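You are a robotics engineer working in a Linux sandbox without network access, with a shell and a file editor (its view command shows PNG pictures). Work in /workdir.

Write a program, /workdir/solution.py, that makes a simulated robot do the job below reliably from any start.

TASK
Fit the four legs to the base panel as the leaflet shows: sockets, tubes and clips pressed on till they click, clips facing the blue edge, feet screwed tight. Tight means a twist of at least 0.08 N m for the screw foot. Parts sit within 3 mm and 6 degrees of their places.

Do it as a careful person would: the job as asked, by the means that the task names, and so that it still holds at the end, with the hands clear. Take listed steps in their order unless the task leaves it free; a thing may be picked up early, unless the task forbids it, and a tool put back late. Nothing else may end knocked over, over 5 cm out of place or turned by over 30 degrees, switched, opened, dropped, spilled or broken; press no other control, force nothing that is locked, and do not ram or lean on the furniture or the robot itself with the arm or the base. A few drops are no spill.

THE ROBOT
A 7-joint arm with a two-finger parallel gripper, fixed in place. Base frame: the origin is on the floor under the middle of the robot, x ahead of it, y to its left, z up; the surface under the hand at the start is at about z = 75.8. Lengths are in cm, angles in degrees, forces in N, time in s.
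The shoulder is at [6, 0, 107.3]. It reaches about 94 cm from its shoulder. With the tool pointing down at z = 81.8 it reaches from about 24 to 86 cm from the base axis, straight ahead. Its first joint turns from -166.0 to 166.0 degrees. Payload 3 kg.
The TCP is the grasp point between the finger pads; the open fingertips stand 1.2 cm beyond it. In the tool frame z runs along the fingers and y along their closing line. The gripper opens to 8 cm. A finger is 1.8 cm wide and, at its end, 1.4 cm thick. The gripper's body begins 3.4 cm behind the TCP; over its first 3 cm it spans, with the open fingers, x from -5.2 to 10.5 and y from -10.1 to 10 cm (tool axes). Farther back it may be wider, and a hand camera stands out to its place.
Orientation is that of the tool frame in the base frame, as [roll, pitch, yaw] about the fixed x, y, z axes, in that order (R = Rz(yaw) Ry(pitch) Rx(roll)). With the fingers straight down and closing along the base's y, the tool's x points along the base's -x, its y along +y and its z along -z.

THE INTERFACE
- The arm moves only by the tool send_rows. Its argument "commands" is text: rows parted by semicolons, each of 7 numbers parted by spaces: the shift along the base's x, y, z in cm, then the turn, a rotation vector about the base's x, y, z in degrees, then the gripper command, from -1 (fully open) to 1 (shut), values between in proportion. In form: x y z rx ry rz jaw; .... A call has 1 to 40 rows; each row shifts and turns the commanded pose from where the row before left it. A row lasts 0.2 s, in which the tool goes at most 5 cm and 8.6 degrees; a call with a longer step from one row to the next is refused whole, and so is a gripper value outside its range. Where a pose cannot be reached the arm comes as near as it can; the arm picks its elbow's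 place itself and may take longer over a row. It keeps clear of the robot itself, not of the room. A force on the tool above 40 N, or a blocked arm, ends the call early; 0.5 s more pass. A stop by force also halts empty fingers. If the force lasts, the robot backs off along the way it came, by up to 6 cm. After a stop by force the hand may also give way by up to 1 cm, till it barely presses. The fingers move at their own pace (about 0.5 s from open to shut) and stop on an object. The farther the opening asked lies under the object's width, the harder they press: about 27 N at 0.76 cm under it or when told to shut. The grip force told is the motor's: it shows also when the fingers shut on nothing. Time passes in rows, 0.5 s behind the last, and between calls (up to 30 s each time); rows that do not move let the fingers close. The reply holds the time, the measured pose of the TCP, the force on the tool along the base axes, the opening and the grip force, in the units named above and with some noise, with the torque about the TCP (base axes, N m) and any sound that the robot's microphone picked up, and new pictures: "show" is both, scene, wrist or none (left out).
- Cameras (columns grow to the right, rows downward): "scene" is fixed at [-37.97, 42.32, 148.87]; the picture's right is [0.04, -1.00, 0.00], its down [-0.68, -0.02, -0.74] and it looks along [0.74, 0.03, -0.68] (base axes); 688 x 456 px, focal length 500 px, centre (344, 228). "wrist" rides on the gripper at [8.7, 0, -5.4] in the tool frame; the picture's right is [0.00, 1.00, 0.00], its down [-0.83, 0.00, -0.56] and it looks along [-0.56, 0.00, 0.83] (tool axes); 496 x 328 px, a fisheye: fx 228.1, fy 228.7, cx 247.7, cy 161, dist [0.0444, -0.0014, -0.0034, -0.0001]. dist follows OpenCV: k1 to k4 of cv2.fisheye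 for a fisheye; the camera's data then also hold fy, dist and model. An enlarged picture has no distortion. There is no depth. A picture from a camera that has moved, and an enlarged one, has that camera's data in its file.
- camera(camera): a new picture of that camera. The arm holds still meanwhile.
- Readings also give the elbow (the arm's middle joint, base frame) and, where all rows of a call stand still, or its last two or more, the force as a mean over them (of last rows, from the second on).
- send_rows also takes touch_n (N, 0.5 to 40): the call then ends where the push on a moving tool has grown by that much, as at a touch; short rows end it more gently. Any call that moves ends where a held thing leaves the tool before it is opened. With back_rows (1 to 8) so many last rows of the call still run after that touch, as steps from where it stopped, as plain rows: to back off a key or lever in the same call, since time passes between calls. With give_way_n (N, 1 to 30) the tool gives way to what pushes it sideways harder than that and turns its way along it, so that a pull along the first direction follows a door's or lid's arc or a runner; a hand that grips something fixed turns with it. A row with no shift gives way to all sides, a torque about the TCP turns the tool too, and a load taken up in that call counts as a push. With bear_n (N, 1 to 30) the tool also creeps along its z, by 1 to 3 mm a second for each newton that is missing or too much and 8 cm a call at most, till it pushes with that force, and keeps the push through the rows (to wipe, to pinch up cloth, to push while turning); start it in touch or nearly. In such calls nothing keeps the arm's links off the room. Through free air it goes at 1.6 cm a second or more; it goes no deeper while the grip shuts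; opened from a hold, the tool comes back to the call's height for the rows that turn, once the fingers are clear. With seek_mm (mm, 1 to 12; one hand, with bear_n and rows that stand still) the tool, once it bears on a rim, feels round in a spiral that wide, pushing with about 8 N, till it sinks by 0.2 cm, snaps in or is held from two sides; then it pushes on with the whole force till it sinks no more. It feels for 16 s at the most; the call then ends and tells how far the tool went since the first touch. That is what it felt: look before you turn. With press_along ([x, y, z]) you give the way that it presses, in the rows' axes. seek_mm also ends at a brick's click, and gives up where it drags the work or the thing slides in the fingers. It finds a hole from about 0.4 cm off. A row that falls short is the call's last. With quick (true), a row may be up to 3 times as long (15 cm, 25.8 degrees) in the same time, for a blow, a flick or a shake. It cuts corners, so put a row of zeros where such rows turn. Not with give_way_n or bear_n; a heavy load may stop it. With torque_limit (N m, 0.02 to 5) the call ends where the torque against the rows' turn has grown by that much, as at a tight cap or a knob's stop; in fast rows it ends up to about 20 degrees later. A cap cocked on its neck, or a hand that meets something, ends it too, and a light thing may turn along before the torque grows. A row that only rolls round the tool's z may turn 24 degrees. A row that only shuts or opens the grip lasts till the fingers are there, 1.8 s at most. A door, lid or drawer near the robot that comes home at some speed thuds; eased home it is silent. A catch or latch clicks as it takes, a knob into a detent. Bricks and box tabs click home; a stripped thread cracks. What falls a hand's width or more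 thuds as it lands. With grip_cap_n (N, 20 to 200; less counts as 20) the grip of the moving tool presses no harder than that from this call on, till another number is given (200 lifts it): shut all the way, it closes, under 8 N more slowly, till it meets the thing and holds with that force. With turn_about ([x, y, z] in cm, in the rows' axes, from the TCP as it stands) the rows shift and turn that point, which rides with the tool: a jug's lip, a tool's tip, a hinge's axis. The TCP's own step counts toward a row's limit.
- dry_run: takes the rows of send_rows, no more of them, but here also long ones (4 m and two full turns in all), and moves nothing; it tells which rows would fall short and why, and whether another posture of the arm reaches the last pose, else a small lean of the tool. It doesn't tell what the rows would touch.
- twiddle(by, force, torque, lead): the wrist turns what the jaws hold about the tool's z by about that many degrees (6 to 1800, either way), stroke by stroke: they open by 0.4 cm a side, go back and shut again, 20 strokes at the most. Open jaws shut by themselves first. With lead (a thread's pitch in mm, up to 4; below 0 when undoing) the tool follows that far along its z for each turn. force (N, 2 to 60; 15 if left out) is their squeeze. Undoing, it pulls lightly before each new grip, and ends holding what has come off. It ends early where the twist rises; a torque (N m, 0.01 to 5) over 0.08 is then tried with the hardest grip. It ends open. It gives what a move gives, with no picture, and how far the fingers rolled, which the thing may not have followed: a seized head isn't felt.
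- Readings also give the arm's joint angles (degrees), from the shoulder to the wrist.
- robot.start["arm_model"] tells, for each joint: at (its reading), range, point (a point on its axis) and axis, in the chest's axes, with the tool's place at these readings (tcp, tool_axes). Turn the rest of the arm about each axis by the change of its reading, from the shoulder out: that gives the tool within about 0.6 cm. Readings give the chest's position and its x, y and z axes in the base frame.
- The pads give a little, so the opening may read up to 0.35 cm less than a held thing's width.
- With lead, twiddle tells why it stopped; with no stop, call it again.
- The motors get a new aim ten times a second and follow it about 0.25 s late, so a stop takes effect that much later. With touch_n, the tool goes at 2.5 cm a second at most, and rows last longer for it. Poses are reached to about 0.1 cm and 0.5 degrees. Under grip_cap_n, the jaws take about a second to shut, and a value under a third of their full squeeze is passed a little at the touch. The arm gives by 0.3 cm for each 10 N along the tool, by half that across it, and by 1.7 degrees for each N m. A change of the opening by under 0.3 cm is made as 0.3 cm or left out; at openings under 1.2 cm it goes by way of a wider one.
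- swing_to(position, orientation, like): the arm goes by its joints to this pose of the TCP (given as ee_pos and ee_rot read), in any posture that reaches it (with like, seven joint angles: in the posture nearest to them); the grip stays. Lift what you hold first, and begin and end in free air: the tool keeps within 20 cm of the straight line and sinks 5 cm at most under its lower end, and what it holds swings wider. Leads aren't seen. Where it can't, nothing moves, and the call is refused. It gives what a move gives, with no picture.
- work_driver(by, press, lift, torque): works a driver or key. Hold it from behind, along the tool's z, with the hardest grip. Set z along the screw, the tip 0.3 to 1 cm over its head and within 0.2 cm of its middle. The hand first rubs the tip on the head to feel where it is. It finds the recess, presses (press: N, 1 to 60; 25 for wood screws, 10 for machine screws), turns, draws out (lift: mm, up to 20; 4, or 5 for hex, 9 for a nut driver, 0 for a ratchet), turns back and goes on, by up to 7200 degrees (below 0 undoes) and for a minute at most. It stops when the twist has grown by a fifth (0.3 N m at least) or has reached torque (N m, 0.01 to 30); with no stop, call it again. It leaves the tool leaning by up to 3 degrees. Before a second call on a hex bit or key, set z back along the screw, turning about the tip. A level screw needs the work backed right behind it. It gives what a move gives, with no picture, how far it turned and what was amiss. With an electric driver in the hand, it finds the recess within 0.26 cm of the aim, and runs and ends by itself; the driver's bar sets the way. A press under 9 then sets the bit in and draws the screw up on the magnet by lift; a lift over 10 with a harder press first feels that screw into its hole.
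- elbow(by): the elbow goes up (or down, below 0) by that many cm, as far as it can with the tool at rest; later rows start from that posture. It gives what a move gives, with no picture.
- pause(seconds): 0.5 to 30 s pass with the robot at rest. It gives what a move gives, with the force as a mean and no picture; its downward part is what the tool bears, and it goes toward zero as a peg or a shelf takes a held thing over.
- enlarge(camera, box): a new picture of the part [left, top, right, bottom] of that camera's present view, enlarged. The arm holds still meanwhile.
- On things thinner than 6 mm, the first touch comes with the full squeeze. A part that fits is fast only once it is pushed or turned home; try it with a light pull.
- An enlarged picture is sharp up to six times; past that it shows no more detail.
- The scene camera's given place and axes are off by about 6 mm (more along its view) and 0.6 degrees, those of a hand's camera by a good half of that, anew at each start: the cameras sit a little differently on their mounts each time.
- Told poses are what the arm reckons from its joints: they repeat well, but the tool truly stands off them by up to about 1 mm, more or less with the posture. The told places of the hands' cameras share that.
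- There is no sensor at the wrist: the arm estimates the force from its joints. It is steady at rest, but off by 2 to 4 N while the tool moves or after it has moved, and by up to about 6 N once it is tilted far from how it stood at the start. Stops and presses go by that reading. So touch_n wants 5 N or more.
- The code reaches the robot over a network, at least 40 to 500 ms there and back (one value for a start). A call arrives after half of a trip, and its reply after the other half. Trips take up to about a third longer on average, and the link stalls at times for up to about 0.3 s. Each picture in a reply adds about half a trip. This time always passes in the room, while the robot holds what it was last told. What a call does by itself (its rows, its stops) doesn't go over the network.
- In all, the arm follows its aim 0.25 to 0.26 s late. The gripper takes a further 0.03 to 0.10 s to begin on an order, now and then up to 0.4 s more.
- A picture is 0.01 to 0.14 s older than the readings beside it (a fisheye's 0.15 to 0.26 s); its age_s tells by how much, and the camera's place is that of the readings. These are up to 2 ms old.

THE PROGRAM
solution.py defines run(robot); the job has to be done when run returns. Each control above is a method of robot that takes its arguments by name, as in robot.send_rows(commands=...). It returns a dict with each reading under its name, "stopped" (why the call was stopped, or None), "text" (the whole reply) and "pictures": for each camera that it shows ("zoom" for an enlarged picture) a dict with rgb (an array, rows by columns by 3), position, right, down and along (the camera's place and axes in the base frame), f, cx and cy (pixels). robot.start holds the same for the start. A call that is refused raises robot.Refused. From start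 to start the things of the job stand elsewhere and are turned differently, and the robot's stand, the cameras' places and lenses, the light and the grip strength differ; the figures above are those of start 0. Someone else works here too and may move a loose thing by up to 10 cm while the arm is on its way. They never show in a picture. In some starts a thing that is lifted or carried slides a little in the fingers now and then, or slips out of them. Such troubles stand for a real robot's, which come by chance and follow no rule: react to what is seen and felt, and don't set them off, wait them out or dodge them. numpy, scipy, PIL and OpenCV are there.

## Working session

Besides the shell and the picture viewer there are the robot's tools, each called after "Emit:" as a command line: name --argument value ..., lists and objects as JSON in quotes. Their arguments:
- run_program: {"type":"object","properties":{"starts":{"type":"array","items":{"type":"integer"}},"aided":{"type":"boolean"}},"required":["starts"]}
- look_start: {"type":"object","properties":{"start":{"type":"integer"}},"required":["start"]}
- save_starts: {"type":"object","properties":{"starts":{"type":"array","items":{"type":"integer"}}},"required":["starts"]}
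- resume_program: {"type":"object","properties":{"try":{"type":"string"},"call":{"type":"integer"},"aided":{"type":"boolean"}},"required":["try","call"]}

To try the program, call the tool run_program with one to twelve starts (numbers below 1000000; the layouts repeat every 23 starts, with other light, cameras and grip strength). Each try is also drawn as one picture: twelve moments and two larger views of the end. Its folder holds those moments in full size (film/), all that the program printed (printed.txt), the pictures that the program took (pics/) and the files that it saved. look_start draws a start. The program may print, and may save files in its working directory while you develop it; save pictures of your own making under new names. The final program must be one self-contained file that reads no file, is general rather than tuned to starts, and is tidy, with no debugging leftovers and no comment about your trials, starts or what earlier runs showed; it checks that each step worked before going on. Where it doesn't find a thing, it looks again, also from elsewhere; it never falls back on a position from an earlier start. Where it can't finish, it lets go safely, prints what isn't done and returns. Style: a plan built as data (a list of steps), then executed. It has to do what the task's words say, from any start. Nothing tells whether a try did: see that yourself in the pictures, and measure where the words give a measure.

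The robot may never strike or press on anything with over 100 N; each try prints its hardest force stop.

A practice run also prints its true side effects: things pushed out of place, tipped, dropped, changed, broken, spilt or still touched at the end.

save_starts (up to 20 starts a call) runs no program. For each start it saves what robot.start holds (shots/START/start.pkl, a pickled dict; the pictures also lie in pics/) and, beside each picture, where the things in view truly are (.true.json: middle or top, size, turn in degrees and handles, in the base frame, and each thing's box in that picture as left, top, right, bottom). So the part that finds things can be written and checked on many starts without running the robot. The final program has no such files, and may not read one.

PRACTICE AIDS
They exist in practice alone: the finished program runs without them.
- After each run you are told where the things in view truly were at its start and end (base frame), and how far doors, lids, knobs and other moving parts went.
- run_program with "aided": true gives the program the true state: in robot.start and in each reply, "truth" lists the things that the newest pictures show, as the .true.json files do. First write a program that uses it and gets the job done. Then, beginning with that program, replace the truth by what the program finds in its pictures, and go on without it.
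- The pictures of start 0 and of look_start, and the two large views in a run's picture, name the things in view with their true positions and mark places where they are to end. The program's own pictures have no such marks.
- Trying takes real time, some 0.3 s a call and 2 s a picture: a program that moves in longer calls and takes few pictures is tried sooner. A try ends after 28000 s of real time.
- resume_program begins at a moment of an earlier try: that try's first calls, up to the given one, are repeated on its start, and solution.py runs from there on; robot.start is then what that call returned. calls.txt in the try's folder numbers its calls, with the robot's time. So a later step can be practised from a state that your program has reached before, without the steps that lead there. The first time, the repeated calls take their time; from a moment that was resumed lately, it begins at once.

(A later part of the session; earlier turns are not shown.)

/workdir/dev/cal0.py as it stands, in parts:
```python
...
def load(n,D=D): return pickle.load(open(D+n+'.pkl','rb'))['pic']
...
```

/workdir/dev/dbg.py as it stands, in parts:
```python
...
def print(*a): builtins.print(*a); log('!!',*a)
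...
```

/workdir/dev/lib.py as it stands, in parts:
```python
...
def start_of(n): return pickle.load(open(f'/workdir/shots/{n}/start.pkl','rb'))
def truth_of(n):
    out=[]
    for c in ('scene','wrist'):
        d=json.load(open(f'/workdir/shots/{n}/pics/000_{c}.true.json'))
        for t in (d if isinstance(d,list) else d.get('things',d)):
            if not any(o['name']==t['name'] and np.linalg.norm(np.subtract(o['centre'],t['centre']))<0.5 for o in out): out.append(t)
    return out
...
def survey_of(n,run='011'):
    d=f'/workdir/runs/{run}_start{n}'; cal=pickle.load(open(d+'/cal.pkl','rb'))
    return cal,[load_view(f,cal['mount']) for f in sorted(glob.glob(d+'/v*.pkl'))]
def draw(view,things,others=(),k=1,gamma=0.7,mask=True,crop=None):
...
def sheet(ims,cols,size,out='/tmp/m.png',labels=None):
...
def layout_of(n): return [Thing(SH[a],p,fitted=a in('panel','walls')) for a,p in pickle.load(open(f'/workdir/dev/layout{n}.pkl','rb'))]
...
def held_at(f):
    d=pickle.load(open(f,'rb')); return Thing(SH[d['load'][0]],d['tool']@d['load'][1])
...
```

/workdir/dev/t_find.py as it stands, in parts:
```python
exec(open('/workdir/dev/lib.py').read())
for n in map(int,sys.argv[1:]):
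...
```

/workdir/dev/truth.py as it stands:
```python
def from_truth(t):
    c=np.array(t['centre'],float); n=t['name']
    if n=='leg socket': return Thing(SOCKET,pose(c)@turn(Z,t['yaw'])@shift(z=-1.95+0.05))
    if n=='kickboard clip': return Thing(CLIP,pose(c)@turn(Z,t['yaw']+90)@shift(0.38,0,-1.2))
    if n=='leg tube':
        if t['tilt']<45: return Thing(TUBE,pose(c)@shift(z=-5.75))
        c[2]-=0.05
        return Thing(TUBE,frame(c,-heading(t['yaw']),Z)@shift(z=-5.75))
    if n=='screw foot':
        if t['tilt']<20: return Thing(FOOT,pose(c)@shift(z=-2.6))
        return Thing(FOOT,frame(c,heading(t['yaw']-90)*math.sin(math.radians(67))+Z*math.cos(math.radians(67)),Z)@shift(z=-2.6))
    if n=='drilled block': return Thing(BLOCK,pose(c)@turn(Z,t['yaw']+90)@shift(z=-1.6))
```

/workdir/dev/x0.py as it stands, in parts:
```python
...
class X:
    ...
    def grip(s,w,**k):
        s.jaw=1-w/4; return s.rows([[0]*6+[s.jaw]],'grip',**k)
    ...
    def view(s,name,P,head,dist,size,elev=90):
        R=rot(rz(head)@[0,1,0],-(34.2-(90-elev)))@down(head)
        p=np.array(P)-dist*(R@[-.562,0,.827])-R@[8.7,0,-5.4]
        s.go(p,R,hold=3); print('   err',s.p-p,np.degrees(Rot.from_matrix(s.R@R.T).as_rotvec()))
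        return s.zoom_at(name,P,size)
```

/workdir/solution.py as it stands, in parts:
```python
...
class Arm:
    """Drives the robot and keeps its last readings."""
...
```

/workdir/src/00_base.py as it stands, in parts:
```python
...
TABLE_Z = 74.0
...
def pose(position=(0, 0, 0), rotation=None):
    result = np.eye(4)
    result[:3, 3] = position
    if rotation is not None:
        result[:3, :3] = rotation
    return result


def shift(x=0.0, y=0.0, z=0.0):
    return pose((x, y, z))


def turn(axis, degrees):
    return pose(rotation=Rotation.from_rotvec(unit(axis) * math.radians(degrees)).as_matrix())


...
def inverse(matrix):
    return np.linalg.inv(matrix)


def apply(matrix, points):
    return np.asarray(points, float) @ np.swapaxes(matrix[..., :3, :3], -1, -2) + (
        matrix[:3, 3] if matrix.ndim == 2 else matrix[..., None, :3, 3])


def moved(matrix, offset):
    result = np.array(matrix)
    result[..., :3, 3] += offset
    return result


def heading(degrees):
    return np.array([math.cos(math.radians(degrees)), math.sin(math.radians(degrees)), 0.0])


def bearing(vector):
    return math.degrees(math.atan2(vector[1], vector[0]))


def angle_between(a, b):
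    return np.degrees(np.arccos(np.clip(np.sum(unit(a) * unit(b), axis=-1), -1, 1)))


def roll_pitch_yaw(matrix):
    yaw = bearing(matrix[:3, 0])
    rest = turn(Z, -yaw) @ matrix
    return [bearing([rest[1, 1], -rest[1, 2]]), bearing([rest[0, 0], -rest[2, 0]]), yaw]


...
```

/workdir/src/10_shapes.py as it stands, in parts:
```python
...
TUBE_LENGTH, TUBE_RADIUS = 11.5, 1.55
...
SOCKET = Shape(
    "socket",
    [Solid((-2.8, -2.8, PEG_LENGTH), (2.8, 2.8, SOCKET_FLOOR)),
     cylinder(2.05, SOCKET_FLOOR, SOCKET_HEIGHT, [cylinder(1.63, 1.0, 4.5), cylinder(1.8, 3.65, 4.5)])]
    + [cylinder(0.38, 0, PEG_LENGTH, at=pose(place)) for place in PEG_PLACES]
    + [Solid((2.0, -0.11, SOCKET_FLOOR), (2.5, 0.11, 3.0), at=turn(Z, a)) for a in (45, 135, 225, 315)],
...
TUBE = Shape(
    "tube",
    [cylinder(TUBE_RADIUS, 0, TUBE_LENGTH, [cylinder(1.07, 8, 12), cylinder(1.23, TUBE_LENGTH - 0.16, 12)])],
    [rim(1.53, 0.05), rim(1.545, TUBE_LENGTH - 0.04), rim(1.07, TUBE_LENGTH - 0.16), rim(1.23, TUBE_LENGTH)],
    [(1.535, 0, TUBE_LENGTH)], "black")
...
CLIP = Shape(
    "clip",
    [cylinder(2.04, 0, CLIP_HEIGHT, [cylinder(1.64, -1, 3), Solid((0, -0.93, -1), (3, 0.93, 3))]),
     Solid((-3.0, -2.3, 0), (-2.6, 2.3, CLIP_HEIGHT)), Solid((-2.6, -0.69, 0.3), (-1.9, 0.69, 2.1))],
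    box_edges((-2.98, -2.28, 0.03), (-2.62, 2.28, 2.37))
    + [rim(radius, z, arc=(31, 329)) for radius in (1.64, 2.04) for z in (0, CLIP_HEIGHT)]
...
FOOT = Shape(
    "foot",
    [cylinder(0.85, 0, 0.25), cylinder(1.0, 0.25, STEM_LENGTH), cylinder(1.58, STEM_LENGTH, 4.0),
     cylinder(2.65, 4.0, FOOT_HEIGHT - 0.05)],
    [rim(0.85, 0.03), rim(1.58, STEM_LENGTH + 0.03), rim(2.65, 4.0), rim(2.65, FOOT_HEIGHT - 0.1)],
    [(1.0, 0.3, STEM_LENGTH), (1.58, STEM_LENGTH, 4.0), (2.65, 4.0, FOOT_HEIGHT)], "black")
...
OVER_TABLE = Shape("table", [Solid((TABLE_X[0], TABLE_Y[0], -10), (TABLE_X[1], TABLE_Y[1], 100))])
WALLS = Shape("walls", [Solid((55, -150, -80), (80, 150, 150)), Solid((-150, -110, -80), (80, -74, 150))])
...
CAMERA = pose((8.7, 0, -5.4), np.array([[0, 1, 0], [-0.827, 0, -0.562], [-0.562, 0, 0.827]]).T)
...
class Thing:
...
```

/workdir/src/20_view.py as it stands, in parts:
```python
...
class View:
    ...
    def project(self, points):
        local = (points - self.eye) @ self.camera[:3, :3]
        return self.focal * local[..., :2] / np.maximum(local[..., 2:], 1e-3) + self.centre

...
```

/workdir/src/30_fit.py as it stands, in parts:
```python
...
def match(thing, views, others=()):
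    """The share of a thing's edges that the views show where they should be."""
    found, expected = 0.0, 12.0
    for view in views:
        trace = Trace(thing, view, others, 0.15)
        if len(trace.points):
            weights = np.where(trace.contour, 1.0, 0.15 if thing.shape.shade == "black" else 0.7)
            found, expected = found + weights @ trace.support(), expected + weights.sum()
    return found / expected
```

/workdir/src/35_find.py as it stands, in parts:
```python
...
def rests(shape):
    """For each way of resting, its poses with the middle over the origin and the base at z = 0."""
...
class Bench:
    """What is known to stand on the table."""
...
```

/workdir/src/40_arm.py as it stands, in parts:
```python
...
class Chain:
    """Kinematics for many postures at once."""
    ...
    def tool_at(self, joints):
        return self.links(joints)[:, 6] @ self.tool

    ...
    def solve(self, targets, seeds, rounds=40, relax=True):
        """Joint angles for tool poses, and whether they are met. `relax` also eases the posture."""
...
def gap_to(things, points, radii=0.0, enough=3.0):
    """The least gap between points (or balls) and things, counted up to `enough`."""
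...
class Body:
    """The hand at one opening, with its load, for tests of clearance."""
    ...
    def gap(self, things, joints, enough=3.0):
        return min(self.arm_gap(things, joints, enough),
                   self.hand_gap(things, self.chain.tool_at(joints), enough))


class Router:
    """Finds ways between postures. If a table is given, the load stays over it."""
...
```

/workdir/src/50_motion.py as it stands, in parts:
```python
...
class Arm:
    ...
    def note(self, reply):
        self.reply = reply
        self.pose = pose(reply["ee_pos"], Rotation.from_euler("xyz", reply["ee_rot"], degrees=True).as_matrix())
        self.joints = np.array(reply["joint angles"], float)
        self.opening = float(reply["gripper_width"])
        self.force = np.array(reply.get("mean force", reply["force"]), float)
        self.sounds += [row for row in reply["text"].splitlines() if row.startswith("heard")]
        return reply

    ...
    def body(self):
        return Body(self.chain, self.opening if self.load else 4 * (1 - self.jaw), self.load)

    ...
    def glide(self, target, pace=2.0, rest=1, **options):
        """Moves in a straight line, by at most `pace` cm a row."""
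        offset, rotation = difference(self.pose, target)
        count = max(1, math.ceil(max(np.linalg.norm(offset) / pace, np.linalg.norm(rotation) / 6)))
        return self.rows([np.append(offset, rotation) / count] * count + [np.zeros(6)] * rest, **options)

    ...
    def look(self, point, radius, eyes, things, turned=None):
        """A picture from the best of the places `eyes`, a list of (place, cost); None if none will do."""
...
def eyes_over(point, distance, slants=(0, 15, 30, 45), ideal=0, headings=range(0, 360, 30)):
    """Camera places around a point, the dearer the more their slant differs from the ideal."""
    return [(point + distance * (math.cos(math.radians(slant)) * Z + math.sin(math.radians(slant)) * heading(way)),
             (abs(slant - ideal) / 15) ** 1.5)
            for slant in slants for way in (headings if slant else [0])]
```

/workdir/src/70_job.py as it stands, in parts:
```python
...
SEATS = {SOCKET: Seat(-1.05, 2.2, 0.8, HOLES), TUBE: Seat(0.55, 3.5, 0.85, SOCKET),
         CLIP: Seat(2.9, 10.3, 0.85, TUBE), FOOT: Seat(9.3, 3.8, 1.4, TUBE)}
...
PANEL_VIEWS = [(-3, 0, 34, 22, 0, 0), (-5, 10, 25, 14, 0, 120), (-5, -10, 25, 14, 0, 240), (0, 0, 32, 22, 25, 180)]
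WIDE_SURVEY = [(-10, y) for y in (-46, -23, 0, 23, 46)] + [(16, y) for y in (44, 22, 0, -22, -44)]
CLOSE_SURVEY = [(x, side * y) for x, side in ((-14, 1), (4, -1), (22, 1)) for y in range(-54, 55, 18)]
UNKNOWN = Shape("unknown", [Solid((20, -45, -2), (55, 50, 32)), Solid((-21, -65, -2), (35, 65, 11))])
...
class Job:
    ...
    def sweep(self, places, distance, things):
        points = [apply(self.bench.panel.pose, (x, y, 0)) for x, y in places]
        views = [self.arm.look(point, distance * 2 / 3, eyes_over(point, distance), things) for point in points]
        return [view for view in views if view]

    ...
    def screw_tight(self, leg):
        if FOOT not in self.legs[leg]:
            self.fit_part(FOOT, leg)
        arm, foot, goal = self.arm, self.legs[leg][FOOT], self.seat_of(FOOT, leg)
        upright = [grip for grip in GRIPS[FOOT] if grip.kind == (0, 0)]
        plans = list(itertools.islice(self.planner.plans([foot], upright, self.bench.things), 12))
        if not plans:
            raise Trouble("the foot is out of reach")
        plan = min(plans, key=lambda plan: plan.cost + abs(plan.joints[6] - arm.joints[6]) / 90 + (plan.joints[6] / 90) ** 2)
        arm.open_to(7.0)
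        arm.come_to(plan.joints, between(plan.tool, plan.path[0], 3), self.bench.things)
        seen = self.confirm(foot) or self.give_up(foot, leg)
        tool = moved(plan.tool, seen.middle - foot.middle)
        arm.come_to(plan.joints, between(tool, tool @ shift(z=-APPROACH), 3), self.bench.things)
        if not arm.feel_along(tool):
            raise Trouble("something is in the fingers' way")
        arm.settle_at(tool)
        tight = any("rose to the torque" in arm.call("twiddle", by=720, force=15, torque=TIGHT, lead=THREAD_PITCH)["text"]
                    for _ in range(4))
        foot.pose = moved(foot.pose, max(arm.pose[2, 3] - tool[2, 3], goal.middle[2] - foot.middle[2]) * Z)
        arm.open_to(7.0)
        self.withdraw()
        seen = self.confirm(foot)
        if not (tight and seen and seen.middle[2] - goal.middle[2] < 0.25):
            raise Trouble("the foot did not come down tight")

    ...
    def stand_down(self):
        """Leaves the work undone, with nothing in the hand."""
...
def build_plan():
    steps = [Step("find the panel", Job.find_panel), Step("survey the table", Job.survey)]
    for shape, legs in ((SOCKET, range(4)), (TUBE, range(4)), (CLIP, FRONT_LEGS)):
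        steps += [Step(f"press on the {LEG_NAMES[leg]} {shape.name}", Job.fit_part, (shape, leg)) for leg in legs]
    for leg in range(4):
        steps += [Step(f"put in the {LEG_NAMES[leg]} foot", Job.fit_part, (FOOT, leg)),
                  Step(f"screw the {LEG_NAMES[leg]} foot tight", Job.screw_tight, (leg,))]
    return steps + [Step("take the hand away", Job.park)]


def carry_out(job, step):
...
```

```bash
cd /workdir; cat dev/t_find.py; python - <<'EOF'
exec(open('/workdir/dev/lib.py').read())
f='/workdir/runs/013_start11/v0305.pkl'; d=pickle.load(open(f,'rb')); h=held_at(f)
print(h.middle, angle_between(h.pose[:3,2],Z), [ (t['centre'],t['tilt']) for t in d['truth'] if 'tube' in t['name']])
s=open('/workdir/src/30_fit.py').read()
a='''            found, expected = found'''
s=s.replace(a,'''            flat = view.project(trace.points) / trace.scale
            weights /= cKDTree(flat).query_ball_point(flat, 0.2, return_length=True)
'''+a)
s=s.replace('''"""The share of a thing's edges that the views show where they should be."""''','''"""The share of a thing's edges that the views show where they should be; coinciding ones count once."""''')
open('/workdir/src/30_fit.py','w').write(s)
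EOF
```

```text
exec(open('/workdir/dev/lib.py').read())
for n in map(int,sys.argv[1:]):
    cal,views=survey_of(n); truth=[from_truth(t) for t in truth_of(n)]; t0=time.time()
    b=Bench(cal['panel']); b.take_stock(views); out=[]
    for t in b.things[2:]:
        d=min([np.linalg.norm(o.middle-t.middle) for o in truth if o.shape is t.shape] or [0])
        out.append('%s%.2f%s'%(t.shape.name[0],t.score,'' if d<0.4 or t.shape is BLOCK else '!%.1f'%d)+('' if abs(t.pose[2,2])>0.9999 or abs(t.pose[2,2])<0.01 else '^%.0f'%angle_between(t.pose[:3,2],Z)))
    print(n,[b.missing(s) for s in COUNTS],' '.join(out),'%.0fs'%(time.time()-t0),flush=True)
    pickle.dump([(t.shape.name,t.pose) for t in b.things],open(f'/workdir/dev/layout{n}.pkl','wb'))
[59.16  4.97 80.82] 90.1 [([47.5, 11.7, 78.0], 96), ([59.1, 5.0, 79.8], 72), ([63.9, 20.2, 82.9], 5), ([63.3, -11.0, 82.8], 8)]
```

```bash
cd /workdir; sed -i 's/cal,views=survey_of(n);/cal,views=survey_of(n,"011" if os.path.isdir(f"runs\/011_start{n}") else "012");/; s/^    pickle.dump/    if os.environ.get("SAVE"): pickle.dump/' dev/t_find.py; (OMP_NUM_THREADS=1 nohup python dev/t_find.py $(seq 0 19) > /tmp/find.txt 2>&1 &)
cat > dev/t_job.py <<'EOF'
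# whole job on a kinematic stand-in; usage: t_job.py mode case.. (case = layout + 100*seed); modes: plain, moved, random
exec(open('/workdir/dev/lib.py').read())
import builtins, traceback
V=os.environ.get('V')
class Fake:
    class Refused(Exception): pass
    def __init__(s,n):
        s.start=start_of(n); s.chain=Chain(s.start); s.q=np.array(s.start['joint angles'],float); s.cmd=s.chain.tool_at(s.q)[0]; s.w=8.; s.hold=0; s.job=None; s.worst=(9,''); s.calls=0; s.short=0
    def reply(s,text=''):
        T=s.chain.tool_at(s.q)[0]; s.calls+=1
        return {'ee_pos':T[:3,3],'ee_rot':roll_pitch_yaw(T),'joint angles':s.q,'gripper_width':s.w,'force':[0,0,0],'text':text,'stopped':None}
    def watch(s,q,tag):
        if s.job.bench and not s.job.shoving:
            g=Body(s.chain,s.w).gap(s.job.bench.things,q,1.0)
            if g<s.worst[0]: s.worst=(round(float(g),2),tag+' '+s.job.now)
    def send_rows(s,commands,**k):
        for r in commands.split(';'):
            v=np.array(r.split(),float)
            if np.linalg.norm(v[:3])>5 or np.linalg.norm(v[3:6])>8.6: raise s.Refused('long row')
            s.w=max(4*(1-v[6]),s.hold if s.w>=s.hold-1e-6 else 0)
            if v[:6].any():
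                s.cmd=moved(s.cmd,v[:3]); s.cmd[:3,:3]=Rotation.from_rotvec(np.radians(v[3:6])).as_matrix()@s.cmd[:3,:3]
                q,met=s.chain.solve(s.cmd[None],s.q,14,relax=False); s.q=q[0]
                if not met[0]: s.short+=1; s.cmd=s.chain.tool_at(s.q)[0]
                s.watch(s.q,'rows')
        return s.reply()
    def swing_to(s,position,orientation,like):
        for q in np.linspace(s.q,like,6)[1:]: s.watch(q,'swing')
        s.q=np.array(like); s.cmd=s.chain.tool_at(s.q)[0]; return s.reply()
    def twiddle(s,**k):
        s.send_rows('0 0 -0.9 0 0 0 -0.7'); return s.reply('rose to the torque')
class FV:
    def __init__(s,arm): s.eye=(arm.pose@CAMERA)[:3,3]
    def shows(s,p): return False
Arm.picture=lambda s,p,r:FV(s)
def _press(s,lowest,unl): s.glide(moved(s.pose,(lowest+0.7-s.pose[2,3])*Z)); return True
Arm.press=_press
Job.see_again=lambda s,p,v:None
def _sl(s,v):
    arm=s.arm
    if MODE!='plain' and rng.random()<0.06: arm.load.pose=shift(rng.normal()*.3,0,abs(rng.normal())*.5)@turn(Y,rng.normal()*8)@arm.load.pose; s.notes.append('slid')
    return replace(arm.load,pose=arm.pose@arm.load.pose)
Job.see_load=_sl
Job.confirm=lambda s,p:p
Bench.take_stock=lambda s,v:None
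def bore_contrast(t,z,v,o):
    if t.ends_known: return 0.6
    if not hasattr(t,'mouth'): t.mouth=TUBE_LENGTH if rng.random()<(.5 if abs(t.pose[2,2])<.5 or MODE!='plain' else 1) else 0.0
    return 0.6 if z==t.mouth else 0.0
_take=Job.take
def take(s,p):
    s.arm.robot.hold=p.grip.width-0.04; s.shoving=len(p.path)>2; s.takes+=1
    if V: builtins.print('  take',p.part.shape.name,p.part.middle,p.grip.kind,round(p.cost,1))
    _take(s,p); s.shoving=False
Job.take=take
_route=Router.route
def route(s,a,b,m,n):
    t=time.time(); r=_route(s,a,b,m,n); RT.append((m,r is not None,time.time()-t))
    if r is None and m==ROUTE_TIERS[-1][0]: pickle.dump((a,b,[(t.shape.name,t.pose) for t in s.things],s.body.load and (s.body.load.shape.name,s.body.load.pose),job.arm.opening),open('/tmp/noroute_%s_%d.pkl'%(MODE,case),'wb'))
    return r
Router.route=route
def scatter(things,part,radius,shoulder):
    others=[t for t in things if t is not part and t.shape is not WALLS]
    for _ in range(3000):
        ways=rests(part.shape); w=ways[rng.choice({SOCKET:[0],TUBE:[1,1,1,0],CLIP:[0],FOOT:[0,0,2]}[part.shape])][0][0]
        if radius<20 and part.base<74.3: new=moved(pose(part.middle)@turn(Z,rng.uniform(-30,30))@pose(-part.middle)@part.pose,heading(rng.uniform(0,360))*rng.uniform(3,radius))
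        else: new=moved(turn(Z,rng.uniform(0,360))@w,np.append((part.middle+heading(rng.uniform(0,360))*rng.uniform(3,radius))[:2],TABLE_Z))
        t=replace(part,pose=new); u,v,_=apply(inverse(things[0].pose),t.middle); r=np.hypot(*(t.middle-shoulder)[:2])
        if -17<u<40 and abs(v)<60 and 33<r<(89 if radius<20 else 85) and gap_to(others,apply(new,t.shape.skin))>1.0: part.pose=new; return
MODE=sys.argv[1]
for case in map(int,sys.argv[2:]):
    n=case%100; rng=np.random.default_rng(case); RT=[]; t0=time.time()
    rob=Fake(n); job=rob.job=Job(rob); job.shoving=False; job.now=''; job.notes=[]; job.takes=0; job.arm.note(rob.reply())
    things=layout_of(n); b=Bench(things[0].pose); b.things+=things[2:]; job.arm.table=Thing(OVER_TABLE,things[0].pose)
    job.sweep(WIDE_SURVEY[-1:],36,b.things); job.bench=b
    loose=job.loose(*SEATS)
    for i in rng.permutation(len(loose))[:dict(plain=0,moved=4,random=14)[MODE]]: scatter(b.things,loose[i],10 if MODE=='moved' else 80,job.arm.chain.shoulder)
    print=lambda *a:(job.notes.append(' '.join(map(str,a)).replace('press on the ','')),V and builtins.print(*a))
    ok=True
    try:
        for step in build_plan()[2:]:
            job.now=step.name
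            if V: builtins.print(step.name,round(time.time()-t0))
            if not carry_out(job,step):
                ok=False; pickle.dump([(t.shape.name,t.pose,t.fitted) for t in b.things],open('/tmp/fail_%s_%d.pkl'%(MODE,case),'wb')); job.stand_down(); break
    except Exception: ok=False; job.notes.append(traceback.format_exc())
    builtins.print(MODE,case,'ok' if ok else 'FAIL','%ds'%(time.time()-t0),'takes',job.takes,'calls',rob.calls,'short',rob.short,'tiers',[sum(r[0]==m and r[1] for r in RT) for m,_,_ in ROUTE_TIERS],'noroute',sum(r[0]==ROUTE_TIERS[-1][0] and not r[1] for r in RT),'rt %ds'%sum(r[2] for r in RT),'gap',rob.worst if rob.worst[0]<0.05 else '',job.notes or '',flush=True)
EOF
OMP_NUM_THREADS=1 V=1 timeout 500 python dev/t_job.py plain 4
```

```text
Traceback (most recent call last):
  File "/workdir/dev/t_job.py", line 75, in <module>
    job.sweep(WIDE_SURVEY[-1:],36,b.things); job.bench=b
    ~~~~~~~~~^^^^^^^^^^^^^^^^^^^^^^^^^^^^^^
  File "<string>", line 1619, in sweep
AttributeError: 'NoneType' object has no attribute 'panel'
```

```bash
cd /workdir; sed -i 's/job.sweep(WIDE_SURVEY\[-1:\],36,b.things); job.bench=b/job.bench=b; job.sweep(WIDE_SURVEY[-1:],36,b.things); rob.worst=(9,"")/' dev/t_job.py; OMP_NUM_THREADS=1 V=1 timeout 500 python dev/t_job.py plain 4; cat /tmp/find.txt
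```

```text
press on the rear left socket 0
  take socket [15.59 50.18 76.  ] (0, 0, 0) 0.2
press on the rear right socket 3
  take socket [28.32 60.03 75.98] (0, 0, 0) 0.2
press on the front left socket 5
  take socket [58.87 16.14 76.  ] (0, 0, 0) 0.3
press on the front right socket 8
  take socket [51.24 11.3  76.03] (0, 0, 0) 0.3
press on the rear left tube 10
  take tube [15.28 76.12 75.57] (9.2, 90, 0) 1.9
press on the rear right tube 15
  take tube [35.08 11.85 75.55] (10.2, 78, 0) 8.3
press on the front left tube 20
  take tube [-3.32 46.61 75.54] (9.2, 90, 0) 2.4
press on the front right tube 26
  take tube [45.57  1.86 75.61] (8.2, 90, 0) 2.0
press on the front left clip 31
  take clip [41.49 55.41 75.2 ] (270, 0, 0.3) 1.4
  take clip [41.74 34.63 77.01] (90, 50, 0.7) 4.2
press on the front right clip 38
  take clip [68.29 23.53 75.23] (0, 0, 0) 1.1
  take clip [41.74 34.63 77.01] (270, 50, 0.7) 3.8
put in the rear left foot 49
  take foot [ 63.02 -13.12  76.62] (0, 0) 0.0
screw the rear left foot tight 52
put in the rear right foot 52
  take foot [ 8.33 64.74 76.62] (0, 0) 0.0
screw the rear right foot tight 55
put in the front left foot 55
  take foot [60.32 31.59 76.6 ] (15, 0) 1.1
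screw the front left foot tight 58
put in the front right foot 59
  take foot [15.46 32.83 76.62] (15, 0) 1.5
screw the front right foot tight 62
take the hand away 62
plain 4 ok 62s takes 16 calls 375 short 0 tiers [47, 1, 0] noroute 0 rt 6s gap  
0 [0, 0, 0, 0, 0] l0.89 b0.79 b0.71 t0.85 t0.80 f0.79 f0.78 t0.76 c0.73 f0.70^68 c0.69 t0.67 s0.66 s0.59 s0.58 s0.53 f0.53 33s
1 [0, 0, 0, 0, 0] l0.65 b0.82 b0.79 t0.91 t0.85 f0.84 f0.84 f0.83 t0.80 f0.80 c0.77 c0.77 t0.75 s0.68 s0.67 s0.64 s0.62 36s
```

```bash
cd /workdir; (OMP_NUM_THREADS=1 nohup python dev/t_job.py plain $(seq 0 19) > /tmp/job_plain.txt 2>&1 &); sleep 570; cat /tmp/find.txt /tmp/job_plain.txt
```

```text
0 [0, 0, 0, 0, 0] l0.89 b0.79 b0.71 t0.85 t0.80 f0.79 f0.78 t0.76 c0.73 f0.70^68 c0.69 t0.67 s0.66 s0.59 s0.58 s0.53 f0.53 33s
1 [0, 0, 0, 0, 0] l0.65 b0.82 b0.79 t0.91 t0.85 f0.84 f0.84 f0.83 t0.80 f0.80 c0.77 c0.77 t0.75 s0.68 s0.67 s0.64 s0.62 36s
2 [0, 0, 0, 0, 0] l0.92 b0.90 b0.83 t0.91 f0.85 f0.84 t0.83 t0.82 t0.78 f0.77 c0.76 c0.75 f0.71 s0.70 s0.70 s0.69 s0.67 34s
3 [0, 1, 0, 0, 0] l0.70 b0.73 b0.73 f0.83 f0.83 f0.79 f0.75 t0.73 c0.72 c0.70 t0.68 s0.63 s0.61 s0.59 s0.56 t0.53 33s
4 [0, 0, 0, 0, 0] l0.91 b0.85 b0.78 t0.92 t0.89 f0.84 f0.83 f0.81 t0.79 c0.75 c0.74 t0.74 f0.72 s0.65 s0.65 s0.64 s0.63 29s
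5 [0, 0, 0, 0, 0] l0.87 b0.81 b0.69 t0.86 t0.83 t0.79 f0.75 f0.73 f0.70 c0.69 f0.69 t0.67 c0.65 s0.60 s0.57 s0.56 s0.53 31s
6 [0, 0, 0, 0, 0] l0.90 b0.80 b0.79 t0.87 t0.87 t0.86 t0.83 f0.82 f0.81^1 c0.79 f0.77 f0.77 c0.77 s0.66 s0.65 s0.63 s0.61 33s
7 [0, 0, 0, 0, 0] l0.89 b0.82 b0.74 t0.83 t0.78 f0.76 f0.75 c0.73 c0.72 f0.70 t0.69 t0.66 s0.61 s0.59 s0.56 f0.53 s0.48 35s
8 [0, 0, 0, 0, 0] l0.64 b0.81 b0.75 t0.88 f0.82 f0.82 f0.79 t0.77 t0.75 c0.74 t0.73 c0.72 s0.67 s0.63 s0.60 s0.59 f0.49!0.6 36s
9 [0, 0, 0, 0, 0] l0.87 b0.67 b0.66 t0.85 t0.82 f0.82 c0.76 t0.75 t0.74 f0.71^68 c0.70 f0.66 s0.56 s0.55 f0.50 s0.48 s0.46 32s
10 [0, 0, 0, 0, 0] l0.91 b0.91 b0.89 t0.92 t0.87 t0.86^91 t0.83 f0.81 f0.81 f0.79 f0.79 c0.79 c0.78 s0.71 s0.70 s0.69 s0.61 34s
11 [0, 0, 0, 0, 0] l0.88 b0.74 b0.73 t0.88 t0.86 f0.86 f0.85 f0.84 t0.83 f0.80 c0.77 c0.76 t0.72 s0.63 s0.61 s0.58 s0.52 32s
12 [0, 0, 0, 0, 0] l0.91 b0.85 b0.83 t0.89 t0.89 f0.86 t0.85 f0.85 f0.84 f0.82 c0.81 c0.79 t0.75 s0.73 s0.72 s0.69 s0.65 36s
13 [0, 0, 0, 0, 0] l0.91 b0.84 b0.82 t0.93 t0.89 t0.89 t0.89 f0.87 f0.85 f0.82 c0.80 c0.78 s0.73 s0.72 s0.71 s0.70 f0.67 36s
14 [0, 0, 0, 0, 0] l0.92 b0.88 b0.88 t0.89 f0.87 t0.85 f0.84 f0.84 t0.83 t0.83 c0.82 f0.79 c0.79 s0.71 s0.68 s0.66 s0.61 36s
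15 [0, 0, 0, 0, 0] l0.88 b0.82 b0.80 t0.85 f0.85 f0.85 f0.79 t0.78 c0.77 c0.76 t0.75 t0.68 f0.68 s0.65 s0.65 s0.64 s0.57 36s
16 [0, 0, 0, 0, 0] l0.65 b0.76 b0.72 t0.92 t0.87 t0.86 f0.86 f0.85 t0.85 f0.82 f0.81 c0.75 c0.75 s0.66 s0.64 s0.60 s0.60 36s
17 [0, 0, 0, 0, 0] l0.90 b0.80 b0.79 f0.83 f0.82 t0.80 c0.77 c0.77 t0.75 f0.75 t0.73 t0.72 s0.68 f0.68 s0.65 s0.64 s0.61 39s
plain 0 ok 68s takes 16 calls 380 short 0 tiers [46, 2, 0] noroute 0 rt 7s gap  
plain 1 ok 71s takes 16 calls 371 short 0 tiers [45, 1, 0] noroute 0 rt 5s gap  
plain 2 ok 61s takes 15 calls 355 short 0 tiers [45, 1, 0] noroute 0 rt 5s gap  
plain 3 ok 88s takes 17 calls 392 short 0 tiers [49, 1, 0] noroute 0 rt 6s gap  
plain 4 ok 67s takes 16 calls 375 short 0 tiers [47, 1, 0] noroute 0 rt 7s gap  
plain 5 ok 88s takes 18 calls 412 short 0 tiers [51, 1, 0] noroute 0 rt 6s gap  
plain 6 ok 65s takes 15 calls 359 short 0 tiers [44, 1, 0] noroute 0 rt 7s gap  
```

```bash
cd /workdir; sleep 45; tail -2 /tmp/find.txt; sed 's/^exec(open(.\/workdir\/dev\/lib.py.).read())/&\ndef match(thing, views, others=()):\n    found, expected = 0.0, 12.0\n    for view in views:\n        trace = Trace(thing, view, others, 0.15)\n        if len(trace.points):\n            weights = np.where(trace.contour, 1.0, 0.15 if thing.shape.shade == "black" else 0.7)\n            found, expected = found + weights @ trace.support(), expected + weights.sum()\n    return found \/ expected/' dev/t_find.py > /tmp/t_find_old.py; OMP_NUM_THREADS=1 python /tmp/t_find_old.py 3 7 9 8
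```

```text
18 [0, 0, 0, 0, 0] l0.90 b0.77 b0.76 t0.88 f0.83 f0.83 f0.81 t0.79 c0.78 t0.78 f0.75 c0.74 t0.72 s0.63 s0.63 s0.61 s0.58 42s
19 [1, 1, 1, 0, 0] b0.77^1 b0.67 t0.85 t0.81 f0.80 f0.78 f0.78 c0.72 f0.72 t0.71 s0.63 s0.61 s0.51 34s
3 [0, 1, 0, 0, 0] l0.70 b0.73 b0.73 f0.86 f0.85 f0.81 f0.76 c0.71 c0.69 t0.68 t0.63 s0.63 s0.62 s0.58 s0.56 t0.54 44s
7 [0, 0, 0, 0, 0] l0.89 b0.82 b0.74 t0.81 f0.79 f0.79 t0.75 c0.74 f0.72 c0.72 t0.68 t0.66 s0.63 s0.58 s0.58 f0.57 s0.49 41s
9 [0, 0, 0, 0, 0] l0.87 b0.67 b0.67 f0.86 t0.84 t0.83 c0.77 t0.72 c0.71 t0.70 f0.70^68 f0.69 s0.56 s0.55 f0.50 s0.47 s0.44 37s
8 [0, 0, 0, 0, 0] l0.64 b0.81 b0.74 t0.87 f0.85 f0.84 f0.83 t0.78 t0.77 c0.74 t0.73 c0.72 s0.70 s0.62 s0.62 f0.62^8 s0.61 36s
```

```bash
cd /workdir; OMP_NUM_THREADS=1 python /tmp/t_find_old.py 19; ls runs/012_start19 runs/012_start3; cat runs/012_start19/printed.txt | head; python - <<'EOF'
exec(open('/workdir/dev/lib.py').read())
for n in range(20): print(n,len(layout_of(n)),end='; ')
cal,views=survey_of(19,'012')
sheet([draw(v,layout_of(19)[2:]) for v in views],5,380)
EOF
cat /tmp/job_plain.txt
```

```text
19 [1, 1, 1, 0, 0] b0.77^1 b0.67 t0.86 f0.84 f0.83 f0.82 t0.81 f0.74 c0.72 t0.70 s0.65 s0.61 s0.50 31s
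runs/012_start19:
cal.pkl
calls.txt
film
film.png
log.txt
pics
printed.txt
solution.py
v003.pkl
v006.pkl
v010.pkl
v014.pkl
v018.pkl
v021.pkl
v025.pkl
v028.pkl
v031.pkl
v034.pkl
v037.pkl
v041.pkl
v046.pkl
v050.pkl
v054.pkl

runs/012_start3:
cal.pkl
calls.txt
film
film.png
log.txt
pics
printed.txt
solution.py
v003.pkl
v006.pkl
v010.pkl
v014.pkl
v018.pkl
v021.pkl
v024.pkl
v027.pkl
v030.pkl
v033.pkl
v036.pkl
v040.pkl
v043.pkl
v046.pkl
v051.pkl
v055.pkl
v059.pkl
v063.pkl
v068.pkl
v072.pkl
v077.pkl
v082.pkl
0 19; 1 19; 2 19; 3 19; 4 19; 5 19; 6 19; 7 19; 8 19; 9 19; 10 19; 11 19; 12 19; 13 19; 14 19; 15 19; 16 19; 17 19; 18 19; 19 15; plain 0 ok 68s takes 16 calls 380 short 0 tiers [46, 2, 0] noroute 0 rt 7s gap  
plain 1 ok 71s takes 16 calls 371 short 0 tiers [45, 1, 0] noroute 0 rt 5s gap  
plain 2 ok 61s takes 15 calls 355 short 0 tiers [45, 1, 0] noroute 0 rt 5s gap  
plain 3 ok 88s takes 17 calls 392 short 0 tiers [49, 1, 0] noroute 0 rt 6s gap  
plain 4 ok 67s takes 16 calls 375 short 0 tiers [47, 1, 0] noroute 0 rt 7s gap  
plain 5 ok 88s takes 18 calls 412 short 0 tiers [51, 1, 0] noroute 0 rt 6s gap  
plain 6 ok 65s takes 15 calls 359 short 0 tiers [44, 1, 0] noroute 0 rt 7s gap  
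plain 7 ok 90s takes 15 calls 351 short 0 tiers [46, 0, 0] noroute 0 rt 5s gap  
plain 8 ok 64s takes 15 calls 352 short 0 tiers [46, 0, 0] noroute 0 rt 5s gap  
plain 9 ok 84s takes 17 calls 389 short 0 tiers [49, 0, 0] noroute 0 rt 7s gap  
```

View /tmp/m.png

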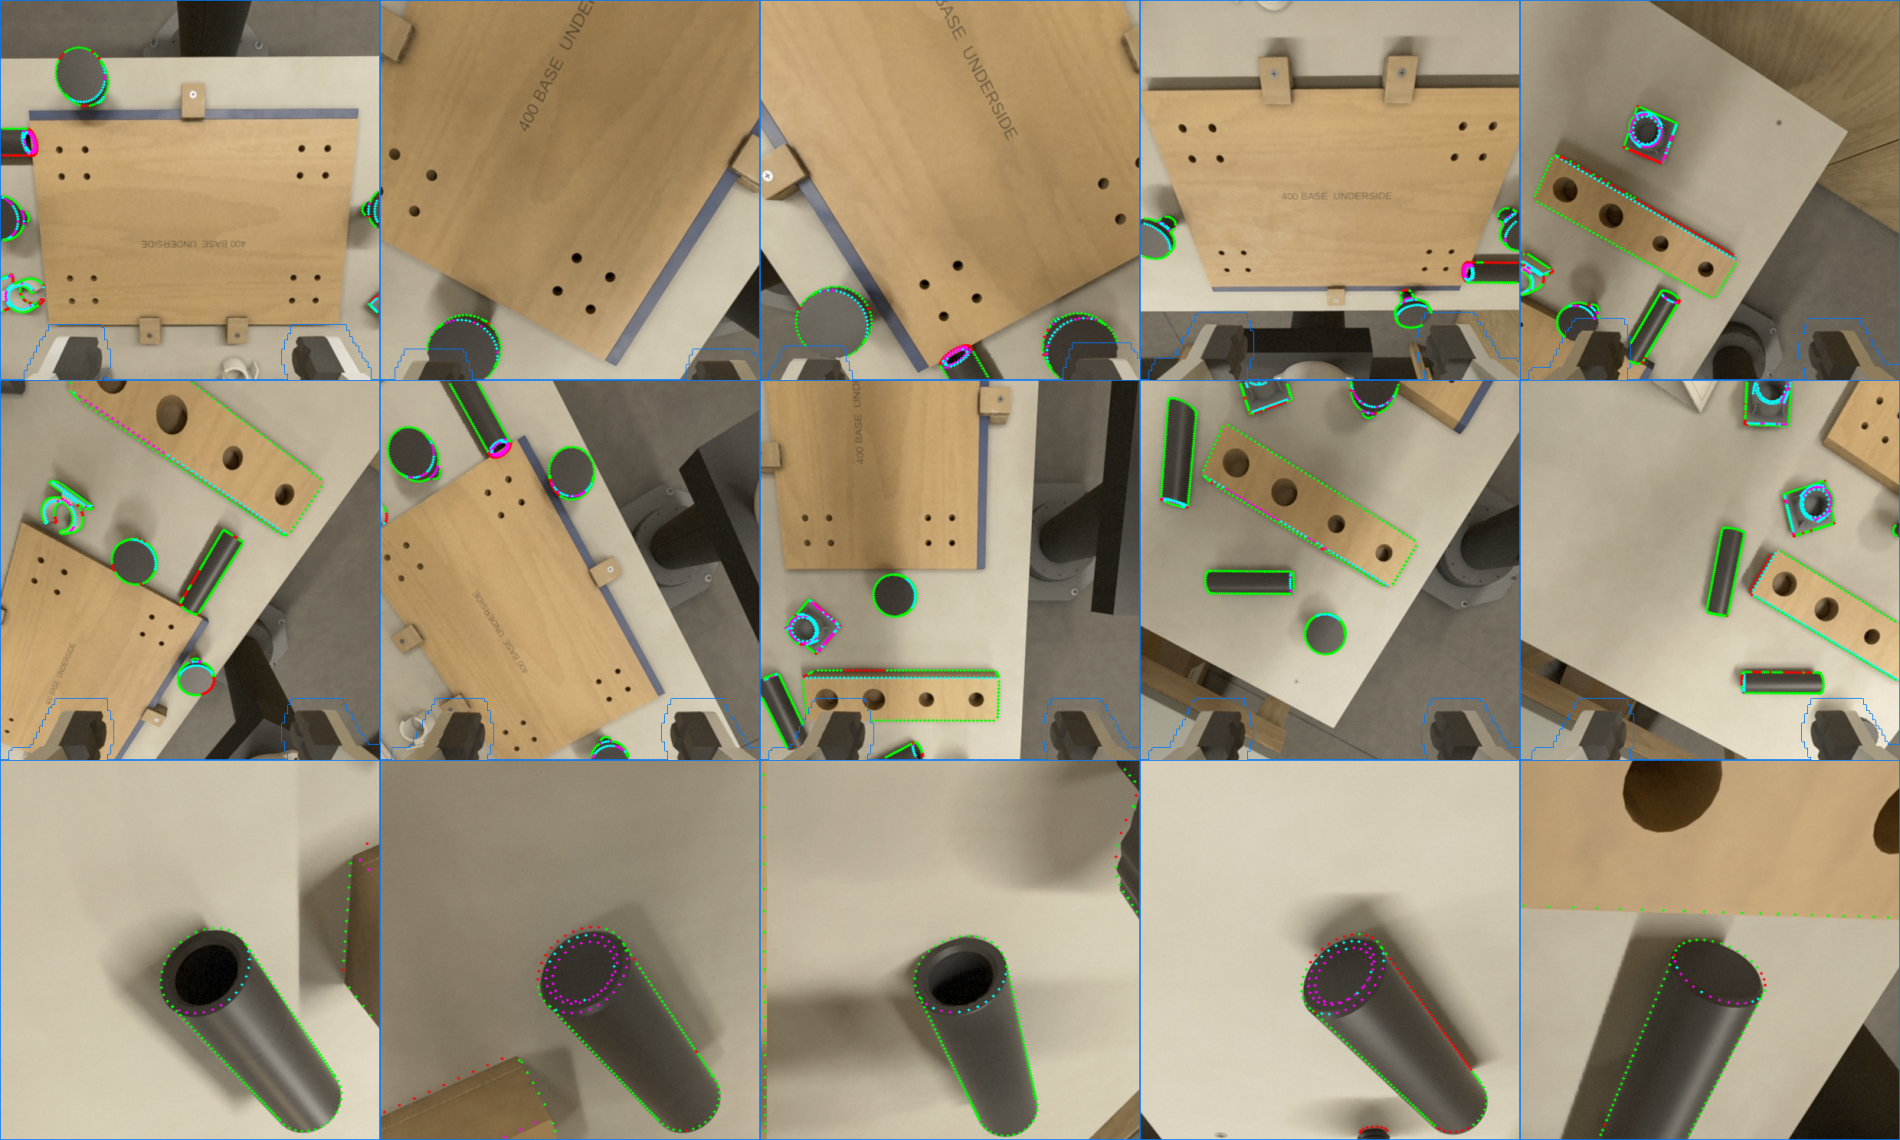

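```bash
cd /workdir; cut -c1-200 runs/012_start19/log.txt | tail -25;  cut -c1-200 runs/012_start3/log.txt | grep -v '^  ' | tail; python - <<'EOF'
exec(open('/workdir/dev/lib.py').read())
P=layout_of(19)[0].pose; print(P[:3,3],bearing(P[:3,0]))
for t in truth_of(19): print(t['name'],t['centre'],apply(inverse(P),t['centre']),t['tilt'])
EOF
```

```text
cal [-0.23 -0.12 -0.61] 0.3336098984817933 7 [49.97 -5.03 75.83] -0.023811260100550492
T 49.892767906188965
T 148.118718624115 [1, 1, 1, 0, 0]
    35 swing 85.4 [73.05, 22.97, 89.21] [153.9, 18.7, -106.7] F [1.6, 0.8, 1.9] w 8.01 dq 1.7  
    36 send_ 86.5 [73.08, 22.98, 89.18] [153.8, 18.7, -106.7] F [1.0, 0.3, 1.6] w 8.01   
    37 picture [67.8 30.7 75.6] 6
    38 swing 89.7 [66.31, 35.31, 86.94] [168.0, 7.3, -15.0] F [0.6, -0.1, 1.5] w 8.01 dq 0.3  
    39 swing 92.1 [58.75, 49.27, 89.17] [153.7, 19.0, 73.4] F [0.7, 0.1, 1.1] w 8.01 dq 2.5  
    40 send_ 93.2 [58.76, 49.26, 89.17] [153.8, 18.9, 73.2] F [1.1, 0.4, 0.0] w 8.01   
    41 picture [64.  41.6 75.5] 6
    42 swing 95.3 [58.79, 49.32, 95.27] [153.9, 18.9, 73.3] F [0.7, 0.7, -0.5] w 8.01 dq 0.5  
    43 swing 99.0 [50.09, 49.27, 86.33] [-170.2, -8.4, -37.6] F [1.4, 1.3, 1.6] w 8.01 dq 0.9  
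    44 swing 102.6 [43.79, 39.57, 85.13] [162.7, 22.7, -170.6] F [1.2, 1.8, -0.3] w 8.01 dq 7.6  
    45 send_ 103.7 [43.79, 39.58, 85.12] [162.8, 22.7, -170.5] F [1.2, 1.8, -0.3] w 8.01   
    46 picture [45.5 42.9 75.5] 6
    47 swing 107.5 [54.98, 47.84, 82.12] [177.5, 9.8, -87.0] F [1.7, 0.1, -0.4] w 8.01 dq 1.9  
    48 swing 110.5 [58.32, 48.58, 85.35] [179.8, 25.7, -0.6] F [1.3, 1.0, 0.2] w 8.01 dq 3.1  
    49 send_ 111.6 [58.31, 48.6, 85.37] [179.8, 25.7, -0.7] F [1.8, 1.0, 0.4] w 8.01   
    50 picture [55.5 48.6 75.5] 6
    51 swing 114.6 [71.37, -0.31, 86.9] [166.1, 21.3, -39.4] F [1.8, 0.9, 1.3] w 8.01 dq 0.3  
    52 swing 117.4 [47.55, -40.85, 89.19] [153.7, 18.5, -76.7] F [2.1, 1.2, 1.6] w 8.01 dq 0.2  
    53 send_ 119.2 [47.56, -40.85, 89.2] [153.7, 18.5, -76.7] F [2.2, 1.2, 1.6] w 8.01   
    54 picture [ 39.1 -36.9  75.5] 6
no eyes
T 192.1024193763733
holes 16 1.741546869277954
cal [ 0.05 -0.03  0.48] 0.5606455257527243 4 [54.84  5.04 75.8 ] -0.28171050211049997
cal [0.23 0.   0.46] 0.5381917042474749 10 [54.84  5.02 75.8 ] -0.03968435995227574
T 57.215766191482544
T 222.05211520195007 [0, 0, 0, 0, 0]
T 276.50122475624084
[49.97 -5.03 75.83] -0.023811260100550492
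leg socket [72.0, 15.0, 75.9] [22.02 20.04  0.07] 0
leg socket [52.2, -55.4, 75.9] [  2.25 -50.37   0.07] 0
leg socket [60.4, 23.2, 75.9] [10.41 28.24  0.07] 0
leg socket [73.3, -19.7, 75.9] [ 23.33 -14.66   0.07] 0
leg tube [65.9, 36.2, 75.6] [15.91 41.24 -0.23] 90
leg tube [39.2, -31.2, 75.5] [-10.76 -26.17  -0.33] 90
leg tube [50.6, 45.8, 75.6] [ 0.6  50.83 -0.23] 90
leg tube [72.4, -36.2, 75.6] [ 22.44 -31.16  -0.23] 90
kickboard clip [71.5, 1.4, 75.2] [21.52  6.44 -0.63] 0
kickboard clip [59.1, -28.8, 75.2] [  9.14 -23.76  -0.63] 0
screw foot [47.5, 18.6, 76.6] [-2.48 23.63  0.77] 0
screw foot [33.4, -17.1, 76.6] [-16.57 -12.08   0.77] 0
screw foot [38.1, 46.4, 76.6] [-11.9   51.43   0.77] 0
screw foot [48.5, -28.2, 76.6] [ -1.46 -23.17   0.77] 0
drilled block [47.5, 33.5, 75.6] [-2.49 38.53 -0.23] 0
```

```bash
cd /workdir; python - <<'EOF'
s=open('dev/t_job.py').read()
open('dev/t_survey.py','w').write(s[:s.index('MODE=sys.argv[1]')]+'''
MODE='s'
for case in map(int,sys.argv[1:]):
    RT=[]; rob=Fake(case); job=rob.job=Job(rob); job.shoving=True; arm=job.arm; arm.note(rob.reply()); t0=time.time()
    panel=layout_of(case)[0].pose; job.bench=Bench(panel); things=job.bench.things+[Thing(UNKNOWN,panel)]; out=[]
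    for x, y, distance, radius, slant, way in PANEL_VIEWS:
        point = apply(panel, (x, y, 0))
        out.append('+' if arm.look(point, radius, eyes_over(point, distance, (0, 12, 25), slant),[Thing(UNKNOWN, panel), Thing(WALLS, panel)], bearing(panel[:3, 0]) + way) else '-')
    for places,d in ((WIDE_SURVEY,36),(CLOSE_SURVEY,28)):
        out.append(' ')
        for p in places:
            v=job.sweep([p],d,things); out.append(str(round(float(angle_between(v[0].eye-apply(panel,(*p,0)),Z))/15)) if v else '-')
    builtins.print(case,panel[:2,3].round(),round(bearing(panel[:3,0])),''.join(out),'%ds'%(time.time()-t0),[sum(r[0]==m and r[1] for r in RT) for m,_,_ in ROUTE_TIERS],flush=True)
''')
EOF
OMP_NUM_THREADS=1 python dev/t_survey.py 19 3 $(seq 0 2) $(seq 4 18); cat /tmp/job_plain.txt | tail -10
```

```text
19 [50. -5.] 0 ++++ 0100000000 000000000000001111110 6s [35, 0, 0]
3 [55.  5.] 0 ++++ 0000000000 010000000000001111111 6s [35, 0, 0]
0 [49. 35.] 45 ++++ 0000000001 001000000000001111111 5s [35, 0, 0]
1 [50. -0.] 0 ++++ 0100000000 010000000000001111110 6s [35, 0, 0]
2 [42. 35.] 45 ++++ 0000000001 000000000000002111111 6s [35, 0, 0]
4 [39. 32.] 45 ++++ 0000000001 000000000000001111111 6s [35, 0, 0]
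5 [46. 39.] 45 ++++ 0000011111 000000000000001111111 5s [35, 0, 0]
6 [39. 32.] 45 ++++ 0000000001 000000000000001111111 6s [35, 0, 0]
7 [50. 20.] 0 ++++ 0000000000 00000000000000011111- 6s [34, 0, 0]
8 [39. 46.] 45 ++++ 0000000000 011110000000001111111 5s [35, 0, 0]
9 [50. 10.] 0 ++++ 0000000000 000000000000000111111 6s [35, 0, 0]
10 [42. 35.] 45 ++++ 0000000001 000000000000002111111 7s [35, 0, 0]
11 [55.  5.] 0 ++++ 0000000000 010000000000001111111 6s [35, 0, 0]
12 [35. 43.] 45 ++++ 0110000001 000000000000001111111 6s [35, 0, 0]
13 [65.  5.] 0 ++++ 0000000000 000000000000001111111 5s [35, 0, 0]
14 [49. 28.] 45 ++++ 0000000001 000000000000003111111 6s [35, 0, 0]
15 [60.  5.] 0 ++++ 0000000000 000000000000001111111 5s [35, 0, 0]
16 [55. 10.] 0 ++++ 0000000000 000000000000001111111 5s [35, 0, 0]
17 [55. 10.] 0 ++++ 0000000000 000000000000001111111 5s [35, 0, 0]
18 [50.  5.] 0 ++++ 0000000000 010000000000000111110 7s [35, 0, 0]
plain 3 ok 88s takes 17 calls 392 short 0 tiers [49, 1, 0] noroute 0 rt 6s gap  
plain 4 ok 67s takes 16 calls 375 short 0 tiers [47, 1, 0] noroute 0 rt 7s gap  
plain 5 ok 88s takes 18 calls 412 short 0 tiers [51, 1, 0] noroute 0 rt 6s gap  
plain 6 ok 65s takes 15 calls 359 short 0 tiers [44, 1, 0] noroute 0 rt 7s gap  
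plain 7 ok 90s takes 15 calls 351 short 0 tiers [46, 0, 0] noroute 0 rt 5s gap  
plain 8 ok 64s takes 15 calls 352 short 0 tiers [46, 0, 0] noroute 0 rt 5s gap  
plain 9 ok 84s takes 17 calls 389 short 0 tiers [49, 0, 0] noroute 0 rt 7s gap  
plain 10 ok 90s takes 17 calls 396 short 0 tiers [50, 0, 0] noroute 0 rt 6s gap  
plain 11 ok 57s takes 15 calls 352 short 0 tiers [45, 1, 0] noroute 0 rt 5s gap  
plain 12 ok 73s takes 16 calls 364 short 0 tiers [47, 0, 0] noroute 0 rt 5s gap  
```

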